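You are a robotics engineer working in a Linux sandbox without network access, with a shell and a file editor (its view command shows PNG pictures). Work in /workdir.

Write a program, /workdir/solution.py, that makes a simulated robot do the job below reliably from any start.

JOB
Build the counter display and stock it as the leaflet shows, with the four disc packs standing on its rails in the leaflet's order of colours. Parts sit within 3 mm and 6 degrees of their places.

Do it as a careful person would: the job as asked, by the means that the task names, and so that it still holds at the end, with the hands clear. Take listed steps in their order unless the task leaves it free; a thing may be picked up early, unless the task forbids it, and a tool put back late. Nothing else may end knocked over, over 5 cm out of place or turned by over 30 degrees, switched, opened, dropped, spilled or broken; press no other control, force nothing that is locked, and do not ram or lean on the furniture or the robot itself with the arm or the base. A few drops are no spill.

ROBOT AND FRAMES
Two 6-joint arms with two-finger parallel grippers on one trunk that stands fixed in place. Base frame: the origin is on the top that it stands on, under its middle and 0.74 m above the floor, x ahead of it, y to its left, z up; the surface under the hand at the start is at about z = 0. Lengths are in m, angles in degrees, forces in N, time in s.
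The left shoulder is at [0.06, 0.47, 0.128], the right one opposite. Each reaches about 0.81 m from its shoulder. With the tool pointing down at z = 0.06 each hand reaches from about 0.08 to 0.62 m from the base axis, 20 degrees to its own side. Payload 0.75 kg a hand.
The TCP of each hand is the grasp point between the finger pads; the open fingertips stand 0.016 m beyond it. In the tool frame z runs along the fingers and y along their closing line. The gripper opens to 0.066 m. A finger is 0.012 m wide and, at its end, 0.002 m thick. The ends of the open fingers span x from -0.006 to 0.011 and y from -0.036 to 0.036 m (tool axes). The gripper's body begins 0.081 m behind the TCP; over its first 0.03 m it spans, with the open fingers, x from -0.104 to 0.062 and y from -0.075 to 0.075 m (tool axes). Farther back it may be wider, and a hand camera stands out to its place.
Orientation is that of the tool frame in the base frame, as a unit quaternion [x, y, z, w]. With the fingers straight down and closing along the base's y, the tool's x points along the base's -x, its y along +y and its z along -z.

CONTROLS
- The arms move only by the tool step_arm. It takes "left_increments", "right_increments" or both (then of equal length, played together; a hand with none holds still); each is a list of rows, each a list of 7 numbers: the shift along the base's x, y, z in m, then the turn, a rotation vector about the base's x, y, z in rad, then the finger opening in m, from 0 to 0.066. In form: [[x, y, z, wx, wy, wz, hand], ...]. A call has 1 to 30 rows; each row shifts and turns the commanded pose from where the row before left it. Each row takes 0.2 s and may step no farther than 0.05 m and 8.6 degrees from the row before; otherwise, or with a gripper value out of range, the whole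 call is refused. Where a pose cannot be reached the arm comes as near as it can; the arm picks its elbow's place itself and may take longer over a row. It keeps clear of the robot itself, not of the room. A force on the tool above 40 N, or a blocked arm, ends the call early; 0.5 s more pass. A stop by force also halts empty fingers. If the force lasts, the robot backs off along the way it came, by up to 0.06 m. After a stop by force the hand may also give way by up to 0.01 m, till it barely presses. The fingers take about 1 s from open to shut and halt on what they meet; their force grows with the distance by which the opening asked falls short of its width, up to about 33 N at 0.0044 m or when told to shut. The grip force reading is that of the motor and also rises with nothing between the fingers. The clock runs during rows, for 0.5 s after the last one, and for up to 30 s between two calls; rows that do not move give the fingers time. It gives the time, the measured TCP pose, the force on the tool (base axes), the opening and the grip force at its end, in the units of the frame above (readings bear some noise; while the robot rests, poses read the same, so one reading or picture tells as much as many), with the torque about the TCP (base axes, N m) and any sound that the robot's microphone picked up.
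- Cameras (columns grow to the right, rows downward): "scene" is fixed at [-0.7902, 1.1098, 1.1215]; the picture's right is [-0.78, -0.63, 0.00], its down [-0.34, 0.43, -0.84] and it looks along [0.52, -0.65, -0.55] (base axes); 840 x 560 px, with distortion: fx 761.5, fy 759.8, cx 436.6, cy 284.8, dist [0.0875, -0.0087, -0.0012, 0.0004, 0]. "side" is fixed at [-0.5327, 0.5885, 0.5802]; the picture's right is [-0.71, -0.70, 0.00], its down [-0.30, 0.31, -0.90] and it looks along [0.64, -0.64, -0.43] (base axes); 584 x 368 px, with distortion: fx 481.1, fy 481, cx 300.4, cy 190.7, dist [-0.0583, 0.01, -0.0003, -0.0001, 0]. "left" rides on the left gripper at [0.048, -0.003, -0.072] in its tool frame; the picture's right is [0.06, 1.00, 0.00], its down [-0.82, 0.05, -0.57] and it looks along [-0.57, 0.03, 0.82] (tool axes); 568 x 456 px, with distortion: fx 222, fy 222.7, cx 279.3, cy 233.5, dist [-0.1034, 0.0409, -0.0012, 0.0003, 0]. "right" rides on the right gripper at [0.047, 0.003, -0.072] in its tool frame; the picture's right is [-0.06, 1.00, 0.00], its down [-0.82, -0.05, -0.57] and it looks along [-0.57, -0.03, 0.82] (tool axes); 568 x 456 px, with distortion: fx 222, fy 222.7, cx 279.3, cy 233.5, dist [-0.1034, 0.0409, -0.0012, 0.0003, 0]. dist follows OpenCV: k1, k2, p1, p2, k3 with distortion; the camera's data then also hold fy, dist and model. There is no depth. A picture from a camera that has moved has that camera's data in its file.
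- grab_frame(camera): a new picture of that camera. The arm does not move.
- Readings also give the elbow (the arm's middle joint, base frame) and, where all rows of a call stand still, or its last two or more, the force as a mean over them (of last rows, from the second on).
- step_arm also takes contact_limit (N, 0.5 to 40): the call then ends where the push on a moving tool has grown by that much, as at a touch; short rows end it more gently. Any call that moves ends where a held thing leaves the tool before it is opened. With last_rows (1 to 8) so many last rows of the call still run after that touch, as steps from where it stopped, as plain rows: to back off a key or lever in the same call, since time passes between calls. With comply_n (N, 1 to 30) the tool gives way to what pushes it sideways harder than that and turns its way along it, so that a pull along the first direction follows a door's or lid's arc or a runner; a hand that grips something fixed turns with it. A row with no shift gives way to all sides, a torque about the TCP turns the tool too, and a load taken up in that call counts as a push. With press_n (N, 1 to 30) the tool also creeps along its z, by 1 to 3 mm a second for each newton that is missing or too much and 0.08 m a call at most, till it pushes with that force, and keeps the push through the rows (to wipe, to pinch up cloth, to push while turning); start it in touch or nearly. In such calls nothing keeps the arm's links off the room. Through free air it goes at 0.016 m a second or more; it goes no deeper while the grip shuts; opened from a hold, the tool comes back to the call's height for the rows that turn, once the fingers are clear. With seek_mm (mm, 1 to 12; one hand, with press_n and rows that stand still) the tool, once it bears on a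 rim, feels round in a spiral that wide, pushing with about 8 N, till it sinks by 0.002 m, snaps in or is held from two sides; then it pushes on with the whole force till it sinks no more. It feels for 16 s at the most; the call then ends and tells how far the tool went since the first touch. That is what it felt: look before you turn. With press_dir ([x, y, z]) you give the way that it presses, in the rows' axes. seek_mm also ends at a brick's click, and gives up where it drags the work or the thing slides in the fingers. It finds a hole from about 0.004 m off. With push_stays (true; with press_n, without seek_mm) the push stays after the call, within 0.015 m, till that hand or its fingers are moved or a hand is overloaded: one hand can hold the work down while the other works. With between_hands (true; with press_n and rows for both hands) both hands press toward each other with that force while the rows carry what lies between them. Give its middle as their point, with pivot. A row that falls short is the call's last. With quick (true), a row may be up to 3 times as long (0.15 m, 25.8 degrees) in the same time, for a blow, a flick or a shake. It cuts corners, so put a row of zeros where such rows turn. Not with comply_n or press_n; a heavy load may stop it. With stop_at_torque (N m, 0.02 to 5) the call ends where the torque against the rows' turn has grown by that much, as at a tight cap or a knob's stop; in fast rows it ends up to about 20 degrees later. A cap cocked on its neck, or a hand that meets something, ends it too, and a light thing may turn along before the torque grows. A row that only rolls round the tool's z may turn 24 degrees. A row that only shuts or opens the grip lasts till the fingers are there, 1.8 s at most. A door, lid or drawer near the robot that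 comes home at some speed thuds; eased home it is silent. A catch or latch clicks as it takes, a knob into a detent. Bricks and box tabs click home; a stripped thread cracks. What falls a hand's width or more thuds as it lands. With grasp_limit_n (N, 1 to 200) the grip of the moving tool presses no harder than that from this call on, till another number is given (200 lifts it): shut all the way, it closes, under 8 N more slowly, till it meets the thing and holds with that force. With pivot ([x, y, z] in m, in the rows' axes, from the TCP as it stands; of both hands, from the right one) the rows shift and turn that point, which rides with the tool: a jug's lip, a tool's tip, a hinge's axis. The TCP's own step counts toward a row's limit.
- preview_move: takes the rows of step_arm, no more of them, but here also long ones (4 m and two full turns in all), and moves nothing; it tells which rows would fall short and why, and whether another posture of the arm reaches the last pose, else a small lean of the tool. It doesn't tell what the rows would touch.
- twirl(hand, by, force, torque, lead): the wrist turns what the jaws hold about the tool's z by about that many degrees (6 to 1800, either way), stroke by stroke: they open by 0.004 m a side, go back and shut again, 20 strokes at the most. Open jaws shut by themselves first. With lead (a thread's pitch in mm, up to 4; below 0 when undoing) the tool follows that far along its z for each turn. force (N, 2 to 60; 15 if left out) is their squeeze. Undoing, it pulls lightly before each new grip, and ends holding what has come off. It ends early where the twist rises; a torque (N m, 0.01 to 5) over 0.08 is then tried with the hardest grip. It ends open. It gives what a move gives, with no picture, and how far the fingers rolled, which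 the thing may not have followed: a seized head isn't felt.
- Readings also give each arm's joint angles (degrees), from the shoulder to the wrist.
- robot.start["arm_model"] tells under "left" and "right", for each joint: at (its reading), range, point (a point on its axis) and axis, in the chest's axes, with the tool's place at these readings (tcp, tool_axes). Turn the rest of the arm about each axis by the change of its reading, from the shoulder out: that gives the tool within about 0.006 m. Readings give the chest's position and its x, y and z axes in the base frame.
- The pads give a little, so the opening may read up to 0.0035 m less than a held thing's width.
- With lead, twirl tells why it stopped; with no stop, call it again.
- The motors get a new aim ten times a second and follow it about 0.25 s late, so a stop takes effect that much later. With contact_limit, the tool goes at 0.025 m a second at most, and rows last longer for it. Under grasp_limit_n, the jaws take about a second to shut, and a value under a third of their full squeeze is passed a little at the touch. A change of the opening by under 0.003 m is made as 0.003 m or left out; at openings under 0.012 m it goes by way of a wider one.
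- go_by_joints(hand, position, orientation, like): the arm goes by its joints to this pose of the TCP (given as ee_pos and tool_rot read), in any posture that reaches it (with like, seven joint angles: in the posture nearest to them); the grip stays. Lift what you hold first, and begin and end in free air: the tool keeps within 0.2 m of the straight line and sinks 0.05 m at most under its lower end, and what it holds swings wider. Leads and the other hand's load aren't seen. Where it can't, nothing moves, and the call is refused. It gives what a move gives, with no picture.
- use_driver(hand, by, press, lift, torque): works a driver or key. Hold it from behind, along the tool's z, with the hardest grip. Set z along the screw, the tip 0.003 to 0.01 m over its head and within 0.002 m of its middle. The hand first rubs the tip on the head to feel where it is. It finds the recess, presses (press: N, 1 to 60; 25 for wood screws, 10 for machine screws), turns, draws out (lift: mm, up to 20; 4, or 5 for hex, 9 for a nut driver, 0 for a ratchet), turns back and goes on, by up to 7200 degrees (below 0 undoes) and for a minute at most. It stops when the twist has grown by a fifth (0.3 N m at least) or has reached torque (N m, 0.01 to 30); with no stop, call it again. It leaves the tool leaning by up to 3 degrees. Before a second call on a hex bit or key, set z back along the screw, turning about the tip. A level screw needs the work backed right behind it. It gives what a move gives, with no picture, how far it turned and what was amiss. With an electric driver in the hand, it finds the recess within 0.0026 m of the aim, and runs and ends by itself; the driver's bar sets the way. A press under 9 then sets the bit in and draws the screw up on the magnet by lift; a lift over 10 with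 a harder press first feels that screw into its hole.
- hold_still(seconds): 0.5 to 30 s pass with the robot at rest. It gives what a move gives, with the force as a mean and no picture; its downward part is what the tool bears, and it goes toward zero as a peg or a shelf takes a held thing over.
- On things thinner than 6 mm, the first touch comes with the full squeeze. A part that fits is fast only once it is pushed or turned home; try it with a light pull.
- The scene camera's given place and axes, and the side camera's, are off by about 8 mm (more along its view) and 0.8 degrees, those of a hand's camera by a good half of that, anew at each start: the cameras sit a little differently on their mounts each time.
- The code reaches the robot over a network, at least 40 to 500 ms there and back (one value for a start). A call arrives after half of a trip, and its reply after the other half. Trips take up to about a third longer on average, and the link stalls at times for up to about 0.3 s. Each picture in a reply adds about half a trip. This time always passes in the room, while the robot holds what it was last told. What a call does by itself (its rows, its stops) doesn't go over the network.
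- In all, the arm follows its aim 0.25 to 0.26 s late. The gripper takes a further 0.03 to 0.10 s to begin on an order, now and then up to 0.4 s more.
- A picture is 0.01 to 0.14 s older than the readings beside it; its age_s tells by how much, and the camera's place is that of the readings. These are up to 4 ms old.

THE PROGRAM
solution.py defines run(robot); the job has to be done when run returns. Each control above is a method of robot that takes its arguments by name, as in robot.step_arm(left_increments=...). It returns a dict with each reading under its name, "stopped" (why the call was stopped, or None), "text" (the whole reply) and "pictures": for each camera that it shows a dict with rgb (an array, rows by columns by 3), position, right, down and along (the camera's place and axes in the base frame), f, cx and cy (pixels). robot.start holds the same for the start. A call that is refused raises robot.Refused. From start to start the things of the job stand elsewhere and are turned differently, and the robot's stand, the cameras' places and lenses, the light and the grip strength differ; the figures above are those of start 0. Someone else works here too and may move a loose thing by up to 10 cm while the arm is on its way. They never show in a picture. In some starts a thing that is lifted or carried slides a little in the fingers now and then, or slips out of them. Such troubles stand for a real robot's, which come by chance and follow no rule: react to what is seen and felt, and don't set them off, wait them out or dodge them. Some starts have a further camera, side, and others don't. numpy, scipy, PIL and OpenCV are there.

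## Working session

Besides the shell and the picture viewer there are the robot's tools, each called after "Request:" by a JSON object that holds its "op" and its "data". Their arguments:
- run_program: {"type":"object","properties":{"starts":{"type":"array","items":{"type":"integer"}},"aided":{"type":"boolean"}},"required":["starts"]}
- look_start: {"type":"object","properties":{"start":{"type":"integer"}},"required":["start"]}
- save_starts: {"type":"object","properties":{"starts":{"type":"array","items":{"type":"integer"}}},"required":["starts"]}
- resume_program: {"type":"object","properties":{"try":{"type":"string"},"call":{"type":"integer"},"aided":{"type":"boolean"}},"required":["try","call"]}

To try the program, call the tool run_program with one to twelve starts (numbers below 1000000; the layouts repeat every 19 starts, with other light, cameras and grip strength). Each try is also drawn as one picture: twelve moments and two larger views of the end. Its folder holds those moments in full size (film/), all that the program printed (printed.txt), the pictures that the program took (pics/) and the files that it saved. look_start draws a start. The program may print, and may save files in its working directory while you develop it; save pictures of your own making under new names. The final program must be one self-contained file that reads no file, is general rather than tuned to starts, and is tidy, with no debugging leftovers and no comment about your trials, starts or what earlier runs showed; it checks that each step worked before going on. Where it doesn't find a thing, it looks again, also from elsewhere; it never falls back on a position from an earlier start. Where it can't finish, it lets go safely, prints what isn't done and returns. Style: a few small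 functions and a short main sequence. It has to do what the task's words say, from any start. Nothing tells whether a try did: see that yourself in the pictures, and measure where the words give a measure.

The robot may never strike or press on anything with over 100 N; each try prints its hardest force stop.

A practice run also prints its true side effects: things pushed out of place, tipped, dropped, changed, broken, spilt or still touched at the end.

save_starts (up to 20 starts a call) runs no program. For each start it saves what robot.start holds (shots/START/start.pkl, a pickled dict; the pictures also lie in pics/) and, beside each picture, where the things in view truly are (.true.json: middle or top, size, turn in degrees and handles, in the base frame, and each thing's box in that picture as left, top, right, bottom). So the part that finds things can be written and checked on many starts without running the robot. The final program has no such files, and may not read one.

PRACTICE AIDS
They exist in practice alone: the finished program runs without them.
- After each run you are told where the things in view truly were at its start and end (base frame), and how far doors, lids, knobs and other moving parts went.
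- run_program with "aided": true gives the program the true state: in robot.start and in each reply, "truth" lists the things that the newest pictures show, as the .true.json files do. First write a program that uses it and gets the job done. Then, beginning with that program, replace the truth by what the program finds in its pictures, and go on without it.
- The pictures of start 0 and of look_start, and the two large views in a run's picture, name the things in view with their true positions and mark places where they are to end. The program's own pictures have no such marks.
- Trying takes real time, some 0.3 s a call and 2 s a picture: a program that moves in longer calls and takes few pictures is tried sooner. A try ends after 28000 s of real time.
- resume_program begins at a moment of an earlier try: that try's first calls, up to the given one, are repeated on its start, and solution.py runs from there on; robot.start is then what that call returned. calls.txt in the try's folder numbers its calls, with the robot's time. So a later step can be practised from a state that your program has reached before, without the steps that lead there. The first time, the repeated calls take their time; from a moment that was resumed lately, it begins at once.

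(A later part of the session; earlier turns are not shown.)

```bash
cd /workdir && cat src/d_kin.py src/e_arm.py src/f_calib.py
```

```text
# ---------------------------------------------------------------- arms

UPPER_ARM, FOREARM, HAND = 305.94, 300.0, 200.0
JOINT_LIMITS = np.array([(-170, 170), (-88, 78), (16, 160), (-170, 170), (8, 122), (-170, 170)])
ERROR_SIZES = np.r_[spread(5, 5, 8, 0.5, 0.5, 0.5), spread(5, 5, 0.3, 0.3, 0.3, 0.3), 2, 1, 1, 3, 2, 1]


def forward(joints):
    """The tool's pose in the shoulder's frame."""
    return (turn("z", joints[0]) @ turn("y", joints[1]) @ shift(z=UPPER_ARM) @ turn("y", joints[2]) @ shift(z=FOREARM)
            @ turn("z", joints[3]) @ turn("y", joints[4]) @ turn("z", joints[5]) @ shift(z=HAND))


def backward(T):
    """The joint angles for a pose in the shoulder's frame; the elbow is straight where it is too far."""
    x, y, z = T[:3, 3] / MM - HAND * T[:3, 2]
    bend = math.acos(min(1, max(-1, (x * x + y * y + z * z - UPPER_ARM ** 2 - FOREARM ** 2) / (2 * UPPER_ARM * FOREARM))))
    lean = math.atan2(math.hypot(x, y), z) - math.atan2(FOREARM * math.sin(bend), UPPER_ARM + FOREARM * math.cos(bend))
    waist = math.atan2(y, x)
    M = (turn("z", waist / DEG) @ turn("y", (lean + bend) / DEG)).T @ T
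    return np.degrees([waist, lean, bend, math.atan2(M[1, 2], M[0, 2]), math.acos(min(1, max(-1, M[2, 2]))),
                       math.atan2(M[2, 1], -M[2, 0])])


def margin(joints):
    return np.minimum(joints - JOINT_LIMITS[:, 0], JOINT_LIMITS[:, 1] - joints).min()


def sag(joints):
    """By how much the aims of the joints must lead them to bear the arm's weight."""
    upper, fore = math.sin(joints[1] * DEG), math.sin((joints[1] + joints[2]) * DEG)
    outward = (turn("z", -joints[0]) @ forward(joints))[0, 2]
    return np.array([0, -0.7 * upper - 0.5 * fore - 0.25 * outward, -0.45 * fore - 0.15 * outward, 0,
                     -0.15 - 0.4 * outward, 0])


def camera_pose(data):
    return pose(Rotation.from_matrix(np.c_[data["right"], data["down"], data["along"]]).as_matrix(), data["position"])


class Model:
    """Where an arm's tool and camera truly are at given joint readings."""

    def __init__(self, shoulder, mount, errors=np.zeros(18)):
        self.mount = mount @ nudge(errors[:6])
        self.stand = shoulder @ nudge(errors[6:12])
        self.zeros = errors[12:]

    def tool(self, joints):
        return self.stand @ forward(joints + self.zeros)

    def joints(self, tool):
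        return backward(inv(self.stand) @ tool) - self.zeros



PLAY = np.array([0.35, 0.65, 0.4, 0.2, 0.2, 0.5])
STIFFNESS = np.array([43, 265, 227, 10.4, 45, 10.4]) * DEG
DOWN = turn("y", 180)
WIDE = 0.066


def grid(x, y, z, step):
    """Points on the surface of a box (mm)."""
    axes = [np.linspace(a, b, math.ceil((b - a) / step) + 1) for a, b in (x, y, z)]
    points = np.array(list(itertools.product(*axes)))
    return points[((points == points.min(0)) | (points == points.max(0))).any(1)] * MM


FINGER_POINTS = np.vstack([grid((x0, x1), (y0, y1), (z, z), 7 if z > -20 else 12) for z, x0, x1, y0, y1 in (
    (17, 0, 10, 0, 2), (10, -3, 11, 0.5, 5), (2, -6, 12, 1, 8), (-8, -10, 14, 2, 12), (-20, -16, 17, 3, 18),
    (-34, -22, 21, 5, 25), (-48, -30, 26, 6, 28), (-62, -30, 22, 7, 28))])
PALM_POINTS = np.vstack([grid((-34, 16), (-76, 76), (-102, -74), 13), grid((28, 62), (-12, 12), (-96, -69), 12),
                         grid((-110, -45), (-26, 26), (-138, -88), 17), grid((-40, 28), (-30, 30), (-215, -120), 24)])
LIMB_POINTS = grid((-30, 30), (-30, 30), (0, 320), 60)


def hand_points(opening):
    finger = FINGER_POINTS + [0, opening / 2, 0]
    return np.vstack([finger, finger * [1, -1, 1], PALM_POINTS])


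def hand_things(tool, opening):
    finger = tool @ shift(y=opening / 2 / MM)
    return [Thing("hand", PALM, tool), Thing("hand", FINGER, finger),
            Thing("hand", FINGER, finger @ shift(y=-opening / MM) @ np.diag([1, -1, 1, 1]))]


def distance(points, things, most=0.03):
    """The least distance from the points to these things, up to `most`."""
    for thing in things:
        local = carry(inv(thing.pose), points)
        near = local[np.maximum(thing.shape.low - local, local - thing.shape.high).max(1) < max(most, 0.002)]
        if len(near):
            most = min(most, thing.shape.distance(near).min())
    return most


class Arm:
    def __init__(self, robot, name, y, both):
        self.robot, self.name, self.shoulder, self.both = robot, name, shift(60, y, 128), both
        self.home = np.array([-math.copysign(15, y), -22, 105, 0, 97, 0])
        self.load = self.grip = self.chosen = self.tone = None
        self.read(robot.start)
        self.aim, self.asked = self.joints, WIDE
        self.trim, self.side, self.force = np.zeros(6), np.zeros(6), np.zeros(3)
        data = robot.start["pictures"][name]
        self.optics = (np.array([data["f"], data["fy"]]), np.array([data["cx"], data["cy"]]),
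                       np.array(data["rgb"].shape[1::-1]), data["dist"])
        self.mount = inv(self.shoulder @ forward(self.joints)) @ camera_pose(data)
        self.model = Model(self.shoulder, self.mount)

    def read(self, reply):
        reading = pose(Rotation.from_quat(reply[self.name + "_tool_rot"]).as_matrix(), reply[self.name + "_ee_pos"])
        self.joints = backward(inv(self.shoulder) @ reading)
        self.opening, self.posture = reply[self.name + "_opening"], reply[self.name + "_joint angles"]
        if self.load:
            self.load.pose = self.tool @ inv(self.grip)

    @property
    def tool(self):
        return self.model.tool(self.joints)

    def holds(self, width):
        """Whether the shut fingers stand as far apart as a thing of this width would keep them."""
        return max(0.4 * width, 0.95 * width - 0.004) < self.opening < 1.05 * width + 0.002

    def look(self):
        reply = self.robot.grab_frame(camera=self.name)
        return Picture(self, self.joints, self.opening, reply["pictures"][self.name]["rgb"])

    def limbs(self, joints):
        upper = self.model.stand @ turn("z", joints[0]) @ turn("y", joints[1])
        return [Thing("arm", UPPER_LIMB, upper), Thing("arm", LIMB, upper @ shift(z=UPPER_ARM) @ turn("y", joints[2]))]

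    def body(self, joints, opening):
        return self.limbs(joints) + hand_things(self.model.tool(joints), opening)

    def clearance(self, joints, opening, things, load=np.zeros((0, 3))):
        """How far the hand, the forearm and a load's points stay from the table, the arm itself and these things."""
        upper, fore = self.limbs(joints)
        hand = carry(self.model.tool(joints), np.vstack([hand_points(opening), load]))
        points = np.vstack([hand, carry(fore.pose, LIMB_POINTS)])
        return distance(points, things, min(points[:, 2].min() + 0.006, distance(hand, [upper], 0.07) - 0.04))

    def drive(self, aims, speed=1.0, rest=2):
        """Runs the joints' aims through these values, in rows that are short enough."""
        rows, last = [], forward(self.aim)
        for aim in aims:
            count = np.abs((aim - self.aim) / [3.5, 3, 4, 7, 7, 7]).max()
            for joints in np.linspace(self.aim, aim, 5):
                rate = offset(inv(forward(joints)) @ forward(joints + (aim - self.aim) / 100)) * 100
                count = max(count, norm(rate[:3]) / 0.04, norm(rate[3:]) / (7.5 * DEG))
            for joints in np.linspace(self.aim, aim, int(count / speed) + 2)[1:]:
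                T = forward(joints)
                rows.append([*(T[:3, 3] - last[:3, 3]), *offset(T @ inv(last))[3:], self.asked])
                last = T
            self.aim = aim
        rows += [[0] * 6 + [self.asked]] * rest
        for i in range(0, len(rows), 30):
            reply = self.robot.step_arm(**{self.name + "_increments": np.array(rows[i:i + 30]).tolist()})
            for arm in self.both:
                arm.read(reply)
            if reply["stopped"] or "out of reach" in reply["text"]:
                self.aim, self.side, self.force = self.joints + sag(self.joints), np.zeros(6), np.zeros(3)
                self.anchor()
                raise Trouble(f"the {self.name} arm was stopped: {reply['stopped'] or 'out of reach'}")
        if self.load and not self.holds(self.chosen.width):
            raise Trouble(f"the {self.load.name} slipped out of the fingers")

    def follow(self, path, speed=1.0, rest=2, force=np.zeros(3)):
        """Leads the joints along a path, allowing for their sag and play, and builds up a force on the way."""
        aims, last = [], self.joints
        for joints, push in zip(path, np.linspace(self.force, force, len(path) + 1)[1:]):
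            levers = np.array([self.model.tool(joints + 0.01 * e) - self.model.tool(joints) for e in np.eye(6)])
            torques = levers[:, :3, 3] @ push / (0.01 * DEG)
            self.side = np.clip(self.side + (joints - last) / 0.15, -1, 1)
            aims.append(joints + sag(joints) + self.trim + PLAY * self.side + torques / STIFFNESS)
            last = joints
        self.force = force
        self.drive(aims, speed, rest)

    def anchor(self):
        """Sets the robot's commanded pose to the joints' aims, from which all rows are counted."""
        T = self.shoulder @ forward(self.aim)
        with contextlib.suppress(self.robot.Refused):
            self.read(self.robot.go_by_joints(hand=self.name, position=T[:3, 3].tolist(), like=self.posture,
                                              orientation=Rotation.from_matrix(T[:3, :3]).as_quat().tolist()))

    def grasp(self, opening):
        self.asked = opening
        self.drive([], rest=4)

    def slide(self, *goals, speed=1.0, force=np.zeros(3)):
        """Moves the tool along straight lines."""
        self.follow([q for a, b in zip((self.tool, *goals), goals) for q in self.line(a, b)], speed, 2, force)

    def settle(self, tool, within=0.0012):
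        """Brings the tool to a pose in free air, trimming the joints' aims by what they miss."""
        self.slide(tool)
        for _ in range(5):
            error = offset(inv(tool) @ self.tool)
            if norm(error * [1, 1, 1, 0.08, 0.08, 0.08]) < within:
                return
            self.trim = np.clip(self.trim + 0.5 * (self.model.joints(tool) - self.joints), -1.5, 1.5)
            self.slide(tool)

    def line(self, start, goal):
        """Joint angles along the straight line between two poses of the tool."""
        step = np.r_[goal[:3, 3] - start[:3, 3], offset(goal @ inv(start))[3:]]
        count = int(max(norm(step[:3]) / 0.004, norm(step[3:]) / (2.5 * DEG))) + 1
        return [self.model.joints(pose(place=start[:3, 3]) @ nudge(step * s) @ pose(start[:3, :3]))
                for s in np.arange(1, count + 1) / count]

    def arches(self, start, goal):
        """Paths in joint space: plain arches from low to high, then ever more crooked ones."""
        def raised(joints, height, tuck):
            T = self.model.tool(joints)
            T[:2, 3] -= tuck * unit(T[:2, 3] - self.shoulder[:2, 3])
            T[2, 3] = max(T[2, 3], height)
            return self.model.joints(T)

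        for crook, tuck, height in itertools.product(range(16), (0, 0.06, 0.14), (0.15, 0.2, 0.25, 0.3)):
            vias = [raised(start, height, 0), raised(start, height, tuck), raised(goal, height, tuck), raised(goal, height, 0)]
            vias += np.repeat(RANDOM.normal(size=(2, 6)), 2, 0) * crook * [1, 1, 1, 2, 2, 2]
            path = [start, *np.clip(vias, *(JOINT_LIMITS + [3, -3]).T), goal]
            yield [b for a, b in zip(path, path[1:]) if np.abs(b - a).max() > 0.01] or [goal]

    def route(self, start, goal, gap):
        """The first path along which the gap to other things stays wide, or else the one where it stays widest."""
        best, best_path, ends = -0.6, None, (gap(start), gap(goal))
        for path in self.arches(start, goal):
            steps = np.vstack([np.linspace(a, b, int(np.abs((b - a) / [2, 2, 3, 6, 6, 8]).max()) + 2)[1:]
                               for a, b in zip([start] + path, path)])
            places = np.array([self.model.tool(joints)[:3, 3] for joints in (start, *steps)])
            wanted = np.minimum(*[end + 0.15 * norm(places[1:] - places[i], axis=1)
                                  for i, end in zip((0, -1), ends)]).clip(None, 0.025)
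            spare = 0
            for i in RANDOM.permutation(len(steps)):
                spare = min(spare, (gap(steps[i]) - wanted[i]) / (abs(wanted[i]) + 0.005))
                if spare < best:
                    break
            if spare > best:
                best, best_path = spare, path
            if best > -0.12:
                break
        if not best_path:
            raise Trouble(f"no clear way for the {self.name} arm")
        return best_path


# ---------------------------------------------------------------- calibration

def fit_arms(arms, base, sightings):
    """Fits the arms' errors and the base's place to sightings of the base."""
    first = base.pose

    def apply(values):
        for arm, errors in zip(arms, values[3:].reshape(-1, 18)):
            arm.model = Model(arm.shoulder, arm.mount, errors * ERROR_SIZES)
        base.pose = first @ shift(*values[:2]) @ turn("z", values[2])

    def misses(values):
        apply(values)
        return np.concatenate([values[3:]] + [
            weight @ offset(camera @ inv(p.arm.model.tool(p.joints) @ p.arm.model.mount) @ base.pose @ inv(seen))
            for p, camera, seen, weight in sightings])

    values = np.zeros(3 + 18 * len(arms))
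    for loss in ("soft_l1", "cauchy"):
        values = least_squares(misses, values, loss=loss, f_scale=2.0, max_nfev=30).x
    return np.abs(misses(values)[18 * len(arms):]).reshape(-1, 6).max(1)


def sight(picture, base, slack):
    """Where a picture shows the base, how well it matches there, and the weight that this deserves."""
    covariance = doubt(picture.camera, slack * spread(8, 8, 8, 3, 3, 3)) + doubt(base.pose, slack * spread(12, 12, 1, 0, 0, 5))
    motion, match, sure = align([picture], [base], covariance, tries=int(20 + 180 * slack))
    weight = np.linalg.cholesky(inv(sure + doubt(picture.camera, spread(0.2, 0.2, 0.2, 0.08, 0.08, 0.08)))).T
    return match, (picture, picture.camera, motion @ base.pose, weight)


def calibrate(arms, base, pictures):
    """Returns whether the pictures agree on the base once the arms' errors are allowed for."""
    for slack in (1.0, 0.3, 0.1):
        if slack == 0.3:
            ways = [Thing(base.name, base.shape, base.pose @ T) for T in (np.eye(4), shift(y=-5) @ turn("z", 180))]
            base.pose = max(ways, key=lambda way: sum(sight(p, way, slack)[0] for p in pictures)).pose
        found = [sight(p, base, slack) for p in pictures]
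        sightings = [sighting for match, sighting in found if match > 0.5]
        misses = fit_arms(arms, base, sightings)
        for picture in pictures:
            picture.place()
    print('   calibration', np.round([m for m, _ in found], 2), misses.round(1))
    return all(sum(s[0].arm is arm and miss < 4 for s, miss in zip(sightings, misses)) >= 5 for arm in arms)
```

```bash
cd /workdir && cat src/g_find.py src/h_plan.py
```

```text
# ---------------------------------------------------------------- finding things

VOXEL = 0.006
CORNER, CELLS = np.array([-0.02, -0.64, 0.003]), np.array([110, 194, 22])
CENTRES = CORNER + VOXEL * np.indices(CELLS).reshape(3, -1).T
HUES = {"walnut": (-52, -28, 0.14, 0.8), "beech": (-67, -46, 0.2, 0.8), "maroon": (-25, 20, 0.25, 0.9),
        "pink": (-26, 3, 0.2, 0.46), "yellow": (-92, -69, 0.25, 0.9), "green": (-150, -105, 0.18, 0.6)}
COLOURS = [*HUES, "white"]
PACK_COLOURS = ("pink", "yellow", "green", "white")
FAIR, GOOD = 0.45, 0.62
SLIGHT, FLAT, LOOSE = spread(1, 1, 1, 0.3, 0.3, 0.3), spread(3, 3, 0, 0, 0, 2), spread(3, 3, 2, 4, 4, 4)


def table_tone(pictures):
    """The logarithm of the bare table's colour in one camera."""
    spots = RANDOM.uniform((0.08, -0.4, 0), (0.45, 0.4, 0), (800, 3))
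    tones = np.log(np.vstack([p.sample(p.project(spots)[None])[0][p.shows(spots)] for p in pictures]).clip(0) + 5)
    tones = tones[tones[:, 0] - tones[:, 2] < 0.12]
    return np.median(tones - tones[:, 1:2], 0) + np.median(tones[:, 1])


def colour_masks(rgb, tone):
    """For each pixel: whether it has each of the colours, and last whether it is light enough to tell."""
    red, light, blue = np.moveaxis(np.log(rgb.clip(0) + 5) - tone, -1, 0)
    hue, strength = np.degrees(np.arctan2(blue - light, red - light)), np.hypot(blue - light, red - light)
    masks = [(hue > a) & (hue < b) & (strength > c) & (strength < d) for a, b, c, d in HUES.values()]
    masks.append((strength < 0.13) & (light > -0.55) & (light + 10 * (light - blue) > 0.42))
    telling = (light > -0.55) | (strength > 0.2)
    return np.stack([*masks, telling], -1) & telling[..., None]


def vote(pictures, known=()):
    """For each voxel, how well the pictures agree on each colour there; what known things explain counts little."""
    total = np.zeros((2, len(CENTRES), len(COLOURS)), np.float32)
    for picture in pictures:
        masks = colour_masks(cv2.GaussianBlur(picture.rgb, (0, 0), 1.0), picture.arm.tone)
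        weights = np.repeat(masks[..., -1:], len(COLOURS), 2).astype(np.float32)
        for thing in known:
            colours = slice(None) if thing.shape is LEAFLET else COLOURS.index(thing.colour)
            covered = picture.silhouette(thing)
            weights[covered, colours] = np.minimum(weights[covered, colours], 1 / len(pictures))
        local = carry(inv(picture.camera), CENTRES)
        ahead = np.flatnonzero((local[:, 2] > 0.04) & (norm(local, axis=1) < 0.6))
        pixels = picture.project(CENTRES[ahead]).round().astype(int)
        within = ((pixels >= 0) & (pixels < picture.size)).all(1)
        total[:, ahead[within]] += np.stack([masks[..., :-1] * weights, weights])[:, pixels[within, 1], pixels[within, 0]]
    return (total[0] / (total[1] + 1)) ** 2


def probes(things):
    """Points in and around a group in its first member's frame, with the colour and the weight of each."""
    rows = []
    for thing in things:
        shape, place = thing.shape, inv(things[0].pose) @ thing.pose
        inner = RANDOM.uniform(shape.low, shape.high, (2000, 3))
        outer = RANDOM.uniform(shape.low - 0.02, shape.high + 0.02, (2000, 3))
        gaps = np.min([t.shape.distance(carry(inv(t.pose) @ thing.pose, outer))
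                       for t in things if t.colour == thing.colour], 0)
        for points, weight in ((inner[shape.distance(inner) < 0], 1.0), (outer[(gaps > 0.01) & (gaps < 0.02)], -0.7)):
            points = points[:200 // len(things)]
            labelled = (shape is TAG) & (points[:, 2] > 0)
            rows += [[*p, COLOURS.index("white" if label else thing.colour), weight / len(points) / len(things)]
                     for p, label in zip(carry(place, points), labelled)]
    rows = np.array(rows)
    return rows[:, :3], rows[:, 3].astype(int), rows[:, 4]


def propose(votes, things, rests, slack, count=6):
    """The few poses of a group's first member at which the votes fit the group best."""
    points, colours, weights = probes(things)

    def score(poses):
        cells = ((points @ poses[:, :3, :3].transpose(0, 2, 1) + poses[:, None, :3, 3] - CORNER) / VOXEL).round()
        above = (cells[..., 2] >= 0) | (weights < 0)
        return (votes[np.ravel_multi_index(np.moveaxis(cells.astype(int), -1, 0), CELLS, mode="clip"), colours] * above) @ weights

    def jostle(poses, sizes):
        steps, poses = RANDOM.normal(size=(len(poses), 6)) * sizes, poses.copy()
        poses[:, :3, :3] = Rotation.from_rotvec(steps[:, 3:]).as_matrix() @ poses[:, :3, :3]
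        poses[:, :3, 3] += steps[:, :3]
        return poses

    seeds = RANDOM.choice(np.flatnonzero(weights > 0), 12000 + 40 * len(rests))
    poses = jostle(np.array(rests)[RANDOM.integers(len(rests), size=len(seeds))], spread(0, 0, 0, 0, 0, 360))
    poses[:, :2, 3] = 0
    spots = np.einsum("nij,nj->ni", poses[:, :3, :3], points[seeds]) + poses[:, :3, 3]
    layers = (spots[:, 2] // VOXEL).astype(int).clip(0, CELLS[2] - 1)
    for colour, layer in set(zip(colours[seeds], layers)):
        chance, these = votes[layer::CELLS[2], colour].astype(float) ** 2 + 1e-12, (colours[seeds] == colour) & (layers == layer)
        poses[these, :2, 3] = RANDOM.choice(CENTRES[layer::CELLS[2], :2], these.sum(), p=chance / chance.sum()) - spots[these, :2]
    poses = poses[np.argsort(-np.hstack([score(part) for part in np.array_split(poses, 20)]))[:len(poses) // 100]]
    for scale in np.geomspace(4, 0.5, 14):
        tried = np.stack([poses] + [jostle(poses, scale * slack) for _ in range(9)], 1)
        scores = score(tried.reshape(-1, 4, 4)).reshape(len(poses), -1)
        poses = tried[np.arange(len(poses)), scores.argmax(1)]
    chosen = []
    for place, merit in sorted(zip(poses, scores.max(1)), key=lambda pair: -pair[1]):
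        gaps = [things[0].shape.distance(carry(inv(other) @ place, things[0].shape.points[::5])).max() for other, _ in chosen]
        if len(chosen) < count and min(gaps, default=1) > 0.012 * len(chosen):
            chosen.append((place, merit))
    return chosen


def best_pictures(pictures, things, others, count):
    """The pictures that show most of these things from nearest."""
    points = np.vstack([carry(t.pose, t.shape.points[::len(t.shape.points) // 40]) for t in things])
    return sorted(pictures, key=lambda p: -p.shows(points + [0, 0, 0.001], others).mean()
                  / norm(p.camera[:3, 3] - things[0].middle))[:count]


def move(things, motion):
    for thing in things:
        thing.pose = motion @ thing.pose


def refine(pictures, things, sizes, others):
    """Moves things together to where the pictures show them nearby, and returns how well they match there."""
    motion, match, _ = align(pictures, things, doubt(pose(place=things[0].middle), sizes), others)
    if match > FAIR:
        move(things, motion)
    return match


def find(pictures, votes, things, rests, slack, others):
    """Moves a group to where the pictures show it best, and returns how well its edges match there."""
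    best, alike = (0.0, 0.0, things[0].pose), [other for other in others if other.colour == things[0].colour]
    for width in (1, 2, 3):
        for place, merit in [(best[2], 0.3)] + propose(votes, things, rests, slack):
            move(things, place @ inv(things[0].pose))
            match = refine(best_pictures(pictures, things, others, 5), things, width * slack + SLIGHT, others)
            if distance(carry(things[0].pose, things[0].shape.points), alike) > -0.004:
                best = max(best, (match + merit, match, things[0].pose), key=lambda entry: entry[0])
        if best[1] > GOOD:
            break
    move(things, best[2] @ inv(things[0].pose))
    print("   found", things[0].name, things[0].colour, round(best[1], 2), round(best[0] - best[1], 2), things[0].middle.round(3))
    return best[1]


def erase(votes, things):
    """Takes away the votes that these things account for."""
    for thing in things:
        local = carry(inv(thing.pose), CENTRES)
        near = np.flatnonzero(np.maximum(thing.shape.low - local, local - thing.shape.high).max(1) < 0.008)
        votes[near[thing.shape.distance(local[near]) < 0.008]] = 0


def read_order(pictures, plan, others):
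    """The packs' colours from left to right in the leaflet's view from above."""
    tally = np.zeros((4, len(COLOURS) + 1))
    for picture in best_pictures(pictures, [plan], others, 4):
        for counts, x in zip(tally, STRIPES):
            points = carry(plan.pose, np.array([(x + dx, -1, z) for dx in (-1.5, 1.5) for z in range(54, 71, 2)]) * MM)
            colours = picture.sample(picture.project(points)[None])[0][picture.shows(points, others)]
            counts += colour_masks(colours, picture.arm.tone).sum(0)
    tally[:, COLOURS.index("white")] = 0
    scores = {order: sum(counts[COLOURS.index(c)] / max(counts[-1], 1) for counts, c in zip(tally, order))
              for order in itertools.permutations(PACK_COLOURS)}
    order = max(scores, key=scores.get)
    print("   order", order, scores[order])
    if scores[order] < 1.5:
        raise Trouble("the leaflet's order of colours could not be read")
    return order


# ---------------------------------------------------------------- choosing grips

class Grip:
    """The tool's pose in a part's frame and the width that it holds; a final one can set the part in."""

    def __init__(self, tool, width, cost, play, spare, final=False, flat=False):
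        self.tool, self.width, self.cost, self.final, self.flat = tool, width * MM, cost, final, flat
        self.loose, self.snug = (width + play) * MM, (width + min(play, spare)) * MM


def grips(shape, width, closing, spots, tilts, liked=0, final=True, play=14, spare=8, bite=7):
    """Grips across a part, the fingertips `bite` beyond one of the spots and the hand leaning about their closing line."""
    found, across = [], {"x": turn("z", 90), "y": np.eye(4), "z": turn("x", 90)}[closing]
    for (rank, spot), tilt, flip in itertools.product(enumerate(spots), tilts, (0, 180)):
        tool = shift(*spot) @ across @ turn("y", tilt) @ DOWN @ turn("z", flip) @ shift(-5, 0, bite - 17)
        if shape.distance(carry(tool, PALM_POINTS)).min() > 0.01:
            found.append(Grip(tool, width, 0.1 * (rank > 0) + abs(tilt - liked) / 300, play, spare, final))
    return found


def edge_grips(shape, normal, closing, *spans):
    """Grips across the edges of a part that lies flat; each span is a width and its middle in the part's plane."""
    found, axes = [], np.eye(3)
    n, y = "xyz".index(normal), axes["xyz".index(closing)]
    for (width, *middle), face, flip, tilt in itertools.product(spans, (1, -1), (1, -1), (0, -20, 20, -40, 40)):
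        tool = pose(np.c_[np.cross(flip * y, face * axes[n]), flip * y, face * axes[n]], np.insert(middle, n, 0) * MM)
        tool = tool @ shift(z=shape.high[n] / MM) @ turn("y", tilt) @ shift(-6, 0, -17)
        found.append(Grip(tool, width, 0.2 + abs(tilt) / 100, min(10, WIDE / MM - width), 6, flat=True))
    return found


def spins(step):
    return [turn("z", flip) @ turn("x", roll) for flip in (0, 180) for roll in range(0, 360, step)]


GRIPS = {
    BASE: grips(BASE, 18.2, "x", [(-110.9, 0, -2), (110.9, 0, -2)], range(-30, 31, 15), play=4.5),
    SIDE: grips(SIDE, 9, "x", [(0, -10, 16)], range(-70, 31, 10), -20)
    + grips(SIDE, 9, "x", [(0, 50, 78), (0, 50, 50), (0, -10, 20)], range(-90, 91, 15), final=False),
    RAIL: grips(RAIL, 18, "y", [(0, 0, -1)], range(-45, 46, 15))
    + grips(RAIL, 18, "y", [(-41.5, 0, -1), (41.5, 0, -1)], range(-60, 61, 15), final=False),
    DISC: grips(DISC, 20, "x", [(0, 0, 19)], [0], play=12),
    SIGN: grips(SIGN, 4, "y", [(0, 0, 42), (-30, 0, 42), (30, 0, 42)], range(-60, 61, 15))
    + grips(SIGN, 4, "y", [(-65, 0, 42), (65, 0, 42)], range(-60, 61, 15), final=False),
    TAG: grips(TAG, 4, "y", [(0, 0, 18)], range(-20, 21, 10), play=10, spare=4)
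    + grips(TAG, 4, "y", [(0, 0, -6)], (-135, -120, 120, 135, 180), final=False)
    + grips(TAG, 4, "y", [(-17, 0, 10)], (-90, -120), final=False) + grips(TAG, 4, "y", [(17, 0, 10)], (90, 120), final=False)}
GRIPS[SIDE] += edge_grips(SIDE, "x", "y", (30, 50, 55), (30, 50, 80)) + edge_grips(SIDE, "x", "z", (47, -10, 8.5))
GRIPS[DISC] += edge_grips(DISC, "x", "y", (60, 0, 21))
GRIPS[SIGN] += edge_grips(SIGN, "y", "z", (60, -15, 30), (60, 15, 30), (60, -50, 30), (60, 50, 30))
GRIPS[TAG] += edge_grips(TAG, "y", "x", (44, 0, 12), (16, 0, -7)) + edge_grips(TAG, "y", "z", (41, 0, 5.5), (26, -15, 13), (26, 15, 13))
LIKENESSES = {BASE: [np.eye(4)], SIDE: [np.eye(4)], RAIL: spins(15), DISC: spins(10), SIGN: spins(360), TAG: [np.eye(4)]}
HOVER = {BASE: 0, SIDE: 28, RAIL: 30, DISC: 28, SIGN: 44, TAG: 28}
BACK = shift(z=-50)
HALF_IN = shift(z=-4) @ turn("x", 9) @ shift(z=15)
Hold = collections.namedtuple("Hold", "arm grip score place")


def ease(arm, stations, things):
    """How comfortably the arm takes these poses and openings: 1 at best, 0 where it cannot."""
    joints = np.array([arm.model.joints(tool) for tool, _ in stations])
    reach = min(1.0, min(margin(q) for q in joints) / 15, (joints[:, 2].min() - 10) / 35)
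    lean = 1 + stations[0][0][2, 2]
    if reach <= 0 or lean > 1.2 or np.ptp(joints, axis=0).max() > 60:
        return 0.0
    room = 1.0
    for q, (_, opening) in zip(joints, stations):
        room = min(room, (arm.clearance(q, opening, things) - 0.0015) / 0.008) if room > 0 else 0.0
    return reach * math.sqrt(max(room, 0)) * (1 - 0.25 * lean)


def entry(shape):
    """The pose, from its place, at which a part is let go."""
    return HALF_IN if shape is TAG else np.eye(4)


def best_hold(arm, grip, part, place, things, setting):
    """An arm's grip on a part at a place, in the most comfortable of the part's like poses there."""
    best, opening = Hold(arm, grip, 0.0, place), grip.snug if setting else grip.loose
    for likeness in LIKENESSES[part.shape]:
        tool = (place @ entry(part.shape) if setting else place) @ likeness @ grip.tool
        if (1 - grip.cost) * (0.75 - 0.25 * tool[2, 2]) > best.score:
            score = (1 - grip.cost) * ease(arm, [(tool, opening), (tool @ shift(z=-25), opening), (tool @ BACK, opening),
                                                 (shift(z=HOVER[part.shape]) @ tool, grip.width)], things)
            if score > best.score:
                best = Hold(arm, grip, score, place @ likeness)
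    return best


def holds(arms, part, place, things, setting):
    """All holds that can set a part in at a place, or that can pick it up from there or have done so."""
    holding = [Hold(arm, arm.chosen, 1.0, place) for arm in arms if arm.load is part and not setting]
    found = holding or [best_hold(arm, grip, part, place, things, setting)
                        for arm in arms for grip in GRIPS[part.shape] if grip.final or not setting]
    return [hold for hold in found if hold.score > 0]


def meeting(part, giver, taker, likeness, things):
    """A score and a pose in the air at which the part can pass from one hold to the other."""
    first, second = giver.grip.tool, likeness @ taker.grip.tool
    apart = min(distance(carry(b, hand_points(taker.grip.loose)), hand_things(a, giver.grip.loose))
                for a, b in ((first, second), (first @ BACK, second), (first, second @ BACK)))
    upright = pose(Rotation.align_vectors([[0, 0, -1], [0, giver.arm.shoulder[1, 3], 0]],
                                          [unit(first[:3, 2] + second[:3, 2]), second[:3, 2] - first[:3, 2]],
                                          [np.inf, 1])[0].as_matrix())
    best = 0.0, None
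    for _ in range(30 * int(apart > 0.005)):
        place = shift(*RANDOM.uniform((200, -130, 120), (380, 130, 260))) \
            @ nudge(spread(0, 0, 0, 20, 20, 35) * RANDOM.normal(size=6)) @ upright
        score = min(1.0, (apart - 0.005) / 0.01) * (1 - place[2, 3])
        for hold, tool, other, far in ((giver, first, taker, second), (taker, second, giver, first)):
            if score > best[0]:
                score *= ease(hold.arm, [(place @ tool, WIDE), (place @ tool @ BACK, WIDE)],
                              things + other.arm.limbs(other.arm.model.joints(place @ far)))
        if score > best[0] and min(carry(place, part.shape.points)[:, 2].min(),
                                   distance(carry(place, part.shape.points[::6]), things)) > 0.025:
            best = score, place
    return best


def plan(picks, sets, part, things):
    """A score, the hold that picks a part up, the one that sets it in, and where they meet if they are of two arms."""
    best = max(((a.score * b.score, a, b, None) for a in picks for b in sets if a.arm is b.arm and a.grip is b.grip),
               key=lambda entry: entry[0], default=(0.0, None, None, None))
    passes = [(a, b, likeness) for a in picks for b in sets if a.arm is not b.arm for likeness in LIKENESSES[part.shape]
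              if -0.85 < a.grip.tool[:3, 2] @ (likeness @ b.grip.tool)[:3, 2] < 0.85]
    passes.sort(key=lambda entry: -entry[0].score * entry[1].score * RANDOM.uniform(0.6, 1))
    for a, b, likeness in passes[:400]:
        if 0.25 * a.score * b.score > best[0]:
            score, place = meeting(part, a, b, likeness, things)
            best = max(best, (0.4 * a.score * b.score * score, a, b, (place, likeness)), key=lambda entry: entry[0])
    return best


def relay(arms, picks, sets, part, things):
    """A plan that only passes the part to a hold from which the other arm can take it back in a better one."""
    for grip in sorted(GRIPS[part.shape], key=lambda grip: grip.cost + RANDOM.uniform(0, 0.3)):
        for arm in arms:
            between = [Hold(arm, grip, 1.0, None)]
            way = plan([hold for hold in picks if hold.arm is not arm], between, part, things)
            if way[0] > 0.02 and plan(between, sets, part, things)[0] > 0.02:
                return way
    return None


def workability(arms, base, jobs, things, least=0.0):
    """How well the worst of the jobs can be done with the base at a pose; gives up below `least`."""
    worst = 1.0
    for part, place, picks, built in jobs:
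        others = things + [Thing(base.name, base.shape, base.pose)] + [Thing("part", shape, base.pose @ at) for shape, at in built]
        sets = holds(arms, part, base.pose @ place, others, True)
        worst = min(worst, max((a.score * b.score * (a.grip is b.grip if a.arm is b.arm else 0.3 * (part.shape is not TAG))
                                for a in picks for b in sets), default=0.0))
        if worst <= least:
            break
    return worst


def drags(base, hold, things, count=400):
    """Paths, grown at random, along which a hold can drag the base clear of everything."""
    rim = base.shape.points[base.shape.points[:, 2] < -0.001][::2]
    rim = np.vstack([rim + [0, 0, z] for z in (0.002, 0.02)])
    start, paths = base.pose, [np.zeros((1, 3))]
    at = lambda v: shift(*v[:2]) @ start @ turn("z", v[2] / 2)
    room = distance(carry(start, rim), things)
    for _ in range(count * 4):
        towards = RANDOM.uniform(-200, 200, 3)
        path = min(paths, key=lambda path: norm(path[-1] - towards))
        step = path[-1] + 18 * unit(towards - path[-1])
        if distance(carry(at(step), rim), things) > min(0.014, room + 0.002 * (len(path) - 1)) and len(paths) < count \
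                and ease(hold.arm, [(at(step) @ hold.grip.tool @ T, hold.grip.loose) for T in (np.eye(4), BACK)], things) > 0.3:
            paths.append(np.vstack([path, step]))
    return [[at(step) for step in path[1:]] for path in paths[1:]]
```

```bash
cd /workdir && cat src/i_bench.py src/j_handle.py
```

```text
# ---------------------------------------------------------------- the bench and what is on it

UNKNOWN = Thing("unknown", Shape(None, slab("xyz", 0, 145, -100, 720, -700, 700), slab("xyz", 0, 270, 450, 720, -700, 700),
                                 step=500), np.eye(4))
MIDDLE = (0.29, 0.01, 0)
SPOTS = ((0.5, 0, 0.1), (0.46, 0.28, 0), (0.3, 0.38, 0), (0.15, 0.25, 0), (0.14, 0, 0))


class Bench:
    def __init__(self, robot):
        self.arms = []
        self.arms += [Arm(robot, "left", 470, self.arms), Arm(robot, "right", -470, self.arms)]
        self.tent = Thing("leaflet's back", TENT, shift(z=-500))
        self.fixed = [Thing("mast", MAST, np.eye(4)), Thing("wall", WALL, np.eye(4)), self.tent,
                      Thing("stand", STAND, shift(60, 470)), Thing("stand", STAND, shift(60, -470))]
        self.things = [Thing("base", BASE, shift(z=22))]
        self.lost, self.steps = [[self.base]], []

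    @property
    def base(self):
        return self.things[0]

    @property
    def free(self):
        return [arm for arm in self.arms if not arm.load]

    def look(self):
        return [arm.look() for arm in self.arms]

    def other(self, arm):
        return self.arms[arm is self.arms[0]]

    def named(self, name):
        return [thing for thing in self.things if thing.name == name]

    def group(self, carrier):
        return [carrier] + [thing for thing in self.things if thing.carrier is carrier]

    def hands(self):
        return [thing for arm in self.arms for thing in arm.body(arm.joints, arm.opening)]

    def without(self, *left_out):
        return [thing for thing in self.things + self.fixed if thing not in sum(self.lost, list(left_out))]

    def unknown(self):
        """The space to keep out of while something may be anywhere."""
        return [UNKNOWN] if self.lost else []

    def around(self, arm, *left_out):
        """All that one arm has to keep clear of, and that may hide something from its camera."""
        other = self.other(arm)
        return self.without(arm.load, *left_out) + other.body(other.joints, other.opening)

    def travel(self, arm, joints):
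        things = self.around(arm) + self.unknown()
        load = carry(inv(arm.grip), arm.load.shape.points[::4]) if arm.load else np.zeros((0, 3))
        arm.trim = np.zeros(6)
        arm.follow(arm.route(arm.joints, joints, lambda q: arm.clearance(q, max(arm.opening, arm.asked), things, load)),
                   0.6 if arm.load else 1.0, rest=3)

    def park(self, arm):
        if np.abs(arm.joints - arm.home).max() > 5:
            self.travel(arm, arm.home)

    def rest(self):
        """Parks both arms; one that the other has boxed in goes second."""
        for arm in self.arms:
            with contextlib.suppress(Trouble):
                self.park(arm)
        for arm in self.arms:
            self.park(arm)

    def views(self, arm, target, distances, count, avoid=()):
        """Joint angles, drawn at random, at which the hand is in the clear and its camera faces the target."""
        found, things = [], self.around(arm) + self.unknown() + list(avoid)
        for _ in range(40 * count):
            yaw, pitch, roll, far = RANDOM.uniform((-180, -30, -20, distances[0]), (180, 45, 20, distances[1]))
            tool = turn("z", yaw) @ turn("y", -pitch) @ turn("x", roll) @ DOWN
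            tool[:3, 3] = target - tool[:3, :3] @ (arm.mount[:3, 3] + far * np.array([-0.35, 0, 0.94]))
            joints = arm.model.joints(tool)
            if len(found) < count and margin(joints) > 10 and arm.clearance(joints, WIDE, things) > 0.025:
                found.append(joints)
        return found

    def tour(self, arm, targets, distances, each):
        """Pictures of each target from postures that differ as much as may be."""
        self.park(self.other(arm))
        stops, pictures, arm.asked = [], [], WIDE
        for target in targets:
            choice, chosen = np.array(self.views(arm, np.array(target), distances, 12 * each)), [0]
            while len(chosen) < min(each, len(choice)):
                chosen.append(norm((choice[:, None] - choice[chosen]) * [1, 1, 1, 1, 1, 0.5], axis=2).min(1).argmax())
            stops += [choice[i] for i in chosen if i < len(choice)]
        while stops:
            joints = stops.pop(np.argmin([np.abs((q - arm.joints) / [1, 1, 1, 2, 2, 2]).max() for q in stops]))
            try:
                self.travel(arm, joints)
                pictures.append(arm.look())
            except Trouble as trouble:
                print(f"A view was left out: {trouble}.")
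        return pictures

    def survey(self, spots):
        return [picture for arm in self.free for picture in self.tour(
            arm, np.array(spots) * [1, np.sign(arm.shoulder[1, 3]), 1], (0.27, 0.36), 2)]

    def circle(self, target, each):
        return [picture for arm in self.free for picture in self.tour(arm, [(*target[:2], 0.02)], (0.22, 0.34), each)]

    def watch(self, arm, things, choice, avoid=()):
        """Brings a hand's camera to the one of so many views that tells most about these things."""
        others, prior = self.around(arm, *things), inv(doubt(things[0].pose, LOOSE))

        def worth(joints):
            pixels, _, J = edge_terms(View(arm, joints, WIDE), things, others, 2000)
            J = J[np.unique(pixels // 4, axis=0, return_index=True)[1]]
            return np.linalg.slogdet(J.T @ J / 4 + prior)[1]

        arm.asked, middle = WIDE, np.mean([thing.middle for thing in things], 0)
        for joints in sorted(self.views(arm, middle, (0.15, 0.28), choice, avoid), key=worth)[::-1][:3]:
            with contextlib.suppress(Trouble):
                return self.travel(arm, joints)


def get_bearings(bench):
    """Finds the base, and from it the arms' errors; returns the pictures."""
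    for arm in bench.arms:
        bench.park(arm)
        arm.anchor()
    base, target = bench.base, MIDDLE
    for _ in range(4):
        pictures = bench.circle(target, 7)
        for arm in bench.arms:
            arm.tone = table_tone([picture for picture in pictures if picture.arm is arm])
        base.pose = propose(vote(pictures), [base], [shift(z=22)], FLAT)[0][0]
        if calibrate(bench.arms, base, pictures):
            return pictures
        target = base.middle
    raise Trouble("the base was not found")


def supplies():
    """The other things of the job in groups that stand together, each with its carrier first."""
    def carried(carrier, *parts):
        return [carrier] + [Thing(name, shape, place, carrier=carrier) for name, shape, place in parts]

    leaning = shift(z=5) @ turn("x", -29.3)
    return [carried(Thing("plan", PLAN, leaning), ("leaflet", LEAFLET, leaning)),
            carried(Thing("rack", RACK, shift(z=20)), ("side", SIDE, shift(-55, 0, 20)), ("side", SIDE, shift(0, 0, 20)),
                    ("tag", TAG, shift(52, 0, 20))),
            carried(Thing("sign rest", SIGN_REST, np.eye(4)), ("sign", SIGN, shift(z=5))),
            carried(Thing("rail rest", RAIL_REST, np.eye(4)), ("rail", RAIL, shift(0, -26, 19)), ("rail", RAIL, shift(0, 26, 19))),
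            [Thing("pack rest", PACK_REST, np.eye(4))],
            *[[Thing("pack", DISC, shift(z=35), colour)] for colour in PACK_COLOURS]]


LYING = {SIDE: [turn("y", angle) for angle in (0, 90, -90)], RAIL: [np.eye(4)], DISC: [np.eye(4), turn("y", 90)],
         SIGN: [np.eye(4), turn("x", 90)], TAG: [np.eye(4), turn("x", 90)]}


def ways_to_lie(thing):
    """The heights and leans at which a thing may have come to rest, and how loosely these are meant."""
    if thing.shape not in LYING:
        return [thing.pose], FLAT
    ways = []
    for way, lean, floor, _ in itertools.product(LYING[thing.shape], (0, 10, 25), (0, 0, 0.02), range(40)):
        way = nudge(spread(0, 0, 0, lean, lean, 0) * RANDOM.normal(size=6)) @ way
        ways.append(pose(place=(0, 0, floor - carry(way, thing.shape.points)[:, 2].min())) @ way)
    return ways, LOOSE


def search(bench, pictures):
    """Finds all that is lost, looking again from elsewhere for what does not show."""
    for attempt in range(3):
        if attempt:
            pictures = bench.survey((MIDDLE, *SPOTS)) + (pictures if attempt > 1 else [])
        votes = None
        for group in list(bench.lost):
            if votes is None:
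                votes = vote(pictures, bench.without(*bench.fixed))
                erase(votes, bench.without())
            if find(pictures, votes, group, *ways_to_lie(group[0]), bench.without(*bench.fixed)) > FAIR + 0.05:
                bench.lost.remove(group)
                erase(votes, group)
                if group[0].shape is PLAN:
                    bench.tent.pose, votes = group[0].pose @ turn("x", 29.3) @ shift(z=-5), None
        if not bench.lost:
            return pictures
    raise Trouble("not found: " + ", ".join(group[0].name for group in bench.lost))


def take_stock(bench):
    """Finds all the things of the job; returns the leaflet's order of colours."""
    pictures = get_bearings(bench)
    bench.lost = supplies()
    bench.things += sum(bench.lost, [])
    pictures, plan = search(bench, pictures + bench.survey(SPOTS)), bench.named("plan")[0]
    for _ in range(3):
        with contextlib.suppress(Trouble):
            return read_order(pictures, plan, bench.without(*bench.group(plan)))
        pictures = [picture for arm in bench.arms for picture in bench.tour(arm, [plan.middle], (0.18, 0.3), 3)]
    raise Trouble("the leaflet's order of colours could not be read")


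# ---------------------------------------------------------------- handling parts

LEAN = 12
PRESS = np.array([0, 0, -2.0])
# A tab's leading corners; how far it tips lengthwise; its depths and leans, and the depth that each must reach.
TABS = {SIDE: ([turn("z", a) @ shift(4.5, 0, -15) for a in (0, 180)], 0,
               [(4, LEAN, 1.5), (5, 0, 3), (10, 0, 7), (15, 0, 11)]),
        TAG: ([turn("z", -90) @ np.diag([1, s, 1, 1]) @ shift(2, 6.5, -15) for s in (1, -1)], 10,
              [(5, 8, 2), (8, 6, 3.5)])}
# The height at which a part meets its opening, and the half length and half width of that.
OPENINGS = {RAIL: (21, 2.5, 3), DISC: (14, 3, 4), SIGN: (38, 1.4, 1.1)}


def show(T):
    return (offset(T) / spread(1, 1, 1, 1, 1, 1)).round(1)


def close_on(arm, part, place, grip):
    """Slides the open fingers over a part and shuts them."""
    tool = place @ grip.tool
    arm.settle(tool @ shift(z=-32), 0.0015)
    arm.slide(tool, force=PRESS * (grip.flat and part.middle[2] < 0.06))
    arm.grasp(0.0)
    error = offset(inv(tool) @ arm.tool)
    print("      shut", show(inv(tool) @ arm.tool), arm.opening)
    if not arm.holds(grip.width):
        arm.grasp(grip.loose)
        raise Trouble(f"the fingers missed the {part.name}")
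    arm.load, arm.chosen, arm.grip, part.carrier = part, grip, grip.tool @ nudge(error * [1, 0, 1, 0, 1, 0]), None


def let_go(arm):
    """Takes the strain out of the arm, opens the fingers and draws them back."""
    arm.load, arm.side = None, np.zeros(6)
    arm.slide(arm.tool)
    away = arm.tool @ BACK
    arm.grasp(arm.chosen.snug)
    arm.slide(away)


def pick(bench, part, hold):
    """Grips a part where it stands and lifts it clear."""
    arm, grip = hold.arm, hold.grip
    bench.park(bench.other(arm))
    part.pose, arm.asked = hold.place, grip.loose
    bench.travel(arm, arm.model.joints(part.pose @ grip.tool @ BACK))
    before = part.pose
    pictures = [arm.look()]
    for thing, sizes in ((part.carrier or part, spread(4, 4, 0.5, 0.4, 0.4, 2)), (part, spread(1.5, 1.5, 0.3, 1, 1, 1))):
        match = refine(pictures, bench.group(thing), sizes, bench.around(arm, *bench.group(thing)))
        print("   pick", thing.name, round(match, 2), show(inv(before) @ part.pose))
        if match < FAIR:
            raise Missing(thing)
    close_on(arm, part, part.pose, grip)
    arm.slide(shift(z=HOVER[part.shape]) @ arm.tool, speed=0.5)


def see_grip(bench, arm, pictures):
    """Sees how the part lies in the fingers, searching wider where it seems to have slid."""
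    part, best = arm.load, (0.0, np.eye(4))
    before = part.pose
    for slack, handicap in ((1, 0), (3, 0.06), (8, 0.12)):
        sizes = spread(1.5 * slack, 1, 1.5 * slack, 1, 2.5 * slack, 1)
        motion, match, _ = align(pictures, [part], doubt(arm.tool @ shift(5, 0, 10), sizes), bench.without(part) + bench.hands())
        if match - handicap > best[0]:
            best = match - handicap, motion
        if best[0] > GOOD + 0.06:
            break
    print("      grip", slack, round(best[0], 2), show(inv(before) @ best[1] @ part.pose))
    if best[0] < FAIR:
        raise Trouble(f"the {part.name} was not seen in the fingers")
    part.pose = best[1] @ part.pose
    arm.grip = inv(part.pose) @ arm.tool


def see_display(bench, pictures):
    """Sees where the display stands, and corrects each picture's camera by what it shows of it."""
    display = bench.group(bench.base)
    frame = [thing for thing in display if thing.shape is not DISC]
    others, before = bench.without(*frame) + bench.hands(), bench.base.pose
    motion, match, _ = align(pictures, frame, doubt(before, spread(2, 2, 0.3, 0.1, 0.1, 1)), others)
    moved = [Thing(thing.name, thing.shape, motion @ thing.pose) for thing in frame]
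    fits = [align([p], moved, doubt(p.camera, spread(1.3, 1.3, 1.3, 0.3, 0.3, 0.3)), others, 20) for p in pictures]
    print("      display", round(match, 2), show(inv(before) @ motion @ before), *[f"{m:.2f} {show(inv(before) @ T @ before)[:3]}" for T, m, _ in fits])
    if max(match for _, match, _ in fits) < FAIR + 0.05:
        raise Missing(bench.base)
    move(display, motion)
    for picture, (error, match, _) in zip(pictures, fits):
        if match > FAIR:
            picture.camera = inv(error) @ picture.camera
    return pictures


def hand_over(bench, giver, taker, place, likeness):
    part, grip = giver.arm.load, taker.grip
    bench.park(taker.arm)
    bench.travel(giver.arm, giver.arm.model.joints(place @ giver.arm.grip))
    taker.arm.asked = grip.loose
    bench.travel(taker.arm, taker.arm.model.joints(part.pose @ likeness @ grip.tool @ BACK))
    see_grip(bench, giver.arm, bench.look())
    close_on(taker.arm, part, part.pose @ likeness, grip)
    let_go(giver.arm)
    bench.park(giver.arm)


def leaned(corner, tip, x=0, y=0, depth=0, lean=LEAN, yaw=0):
    """The pose, from its place, of a part that leans about a corner of its tab."""
    return (corner @ shift(x, y * tip / 10, 15 - depth) @ turn("z", yaw) @ turn("y", lean)
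            @ turn("x", -tip * (lean == LEAN)) @ inv(corner))


def tuck_in(bench, arm, goal):
    """Leans a part so that a corner of its tab finds the slot, draws that corner to the wall and rights the part."""
    corners, tip, stages = TABS[arm.load.shape]

    def at(*stage):
        return goal @ leaned(corner, tip, *stage) @ arm.grip

    def where(t):
        print("      " + t, show(inv(corner) @ shift(z=-15) @ inv(goal) @ arm.load.pose @ corner))

    scores = []
    for corner in corners:
        scores.append(ease(arm, [(at(0, 0, depth), arm.opening) for depth in (4, -4)], bench.around(arm)))
    corner = corners[np.argmax(scores)]
    drag = PRESS + (goal @ corner)[:3, :2] @ [1.5, tip / 10]
    arm.settle(at(-2.5, -4, -5), 0.0015)
    arm.slide(at(-2.5, -4, 2), speed=0.5, force=PRESS); where("down")
    arm.slide(*[at(*xy, 3) for xy in np.linspace((-2.5, -4), (0.3, 0.5), 6)], force=drag); where("drag")
    arm.slide(*[at(0.3, 0.5, 4, LEAN, yaw) for yaw in (1, 2, 0, -2, 0, 1, -1, 0)], force=drag); where("yaw")
    for depth, lean, needed in stages:
        arm.slide(at(0.3, 0, depth, lean), force=PRESS + (drag - PRESS) * (lean > 6)); where("deeper")
        if (inv(goal) @ arm.load.pose @ corner)[2, 3] > -needed * MM:
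            return False
    return True


def feel_in(arm, goal):
    """Lowers a part step by step; where a push does not help, it is lifted and tried where the opening may still be."""
    def at(z, yaw=0):
        return goal @ shift(*(aim + bias), z) @ turn("z", yaw) @ arm.grip

    def reached():
        return (inv(goal) @ arm.load.pose)[:3, 3] / MM

    height, *window = OPENINGS[arm.load.shape]
    spots = np.stack(np.meshgrid(*[np.arange(-4, 4.01, 0.1)] * 2), -1)
    chance, aim, bias = np.exp(-0.5 * ((spots / 1.3) ** 2).sum(2)), np.zeros(2), np.zeros(2)
    arm.settle(at(height))
    for left in range(height // 5 + 8, -1, -1):
        target = max(height - 5, -2)
        arm.slide(at(target), speed=0.7)
        *landed, height = reached()
        print("      feel", aim.round(1), show(inv(goal) @ arm.load.pose))
        if height > max(target, 0) + 2.5:
            arm.slide(*[at(target, yaw) for yaw in (0, 0.6, -0.6, 0)], force=2 * PRESS)
            height = reached()[2]
            print("      push", aim.round(1), show(inv(goal) @ arm.load.pose))
        if not left or height < 2.5 and (arm.load.shape is not DISC or abs(reached()[0]) < 1):
            break
        bias = np.clip(bias + 0.35 * (aim - landed), -2.5, 2.5)
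        if height < 2.5:
            aim = np.zeros(2)
        elif height > target + 2.5:
            for tried, weight in ((landed, 0.85), (aim, 0.15)):
                chance *= 1 - weight * np.exp(-0.5 * (((spots - tried) / window) ** 2).sum(2))
            aim = spots.reshape(-1, 2)[cv2.GaussianBlur(chance, (0, 0), 7 * window[0], None, 7 * window[1]).argmax()]
        else:
            continue
        arm.slide(shift(z=2.5) @ arm.tool, at(height + 2.5))
        height += 1
    arm.slide(goal @ shift(*reached()[:2], max(height - 2.5, 0)) @ arm.grip, force=PRESS)


def miss(part, goal):
    """How far the farthest point of a part lies from where it belongs."""
    points = carry(inv(goal) @ part.pose, part.shape.points[::5])
    return np.abs(part.shape.distance(points)).max()


def insert(bench, arm, place):
    """Tries to put the held part in; returns whether it can be let go, which for the tag is half in."""
    part = arm.load
    if part.shape not in TABS:
        feel_in(arm, bench.base.pose @ place)
    elif not tuck_in(bench, arm, bench.base.pose @ place):
        return False
    elif part.shape is TAG:
        return True
    see_grip(bench, arm, see_display(bench, bench.look()))
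    goal = bench.base.pose @ place
    print("   set", part.name, show(inv(goal) @ part.pose), round(miss(part, goal) / MM, 1))
    return miss(part, goal) < 0.004 and (part.shape is not DISC or abs((inv(goal) @ part.pose)[0, 3]) < 0.0018)


def set_in(bench, arm, place):
    """Sets the held part into its place on the base while the other hand's camera watches."""
    part, base, hover = arm.load, bench.base, shift(z=HOVER[arm.load.shape])
    tool = base.pose @ place @ entry(part.shape) @ arm.grip
    corners, tip, _ = TABS.get(part.shape, ([], 0, []))
    ahead = [tool, tool @ BACK] + [base.pose @ place @ leaned(corner, tip) @ arm.grip for corner in corners]
    swept = [thing for T in ahead for thing in arm.body(arm.model.joints(T), arm.chosen.snug)]
    bench.park(bench.other(arm))
    bench.travel(arm, arm.model.joints(hover @ tool))
    for choice in (120, 20, 20, 20, 20):
        bench.watch(bench.other(arm), [part], choice, swept)
        see_grip(bench, arm, see_display(bench, bench.look()))
        if insert(bench, arm, place):
            let_go(arm)
            part.pose = base.pose @ place
            return
        arm.slide(pose(place=[0, 0, (hover @ base.pose @ place)[2, 3] - part.pose[2, 3]]) @ arm.tool, speed=0.5)
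    raise Trouble(f"the {part.name} did not go in")
```

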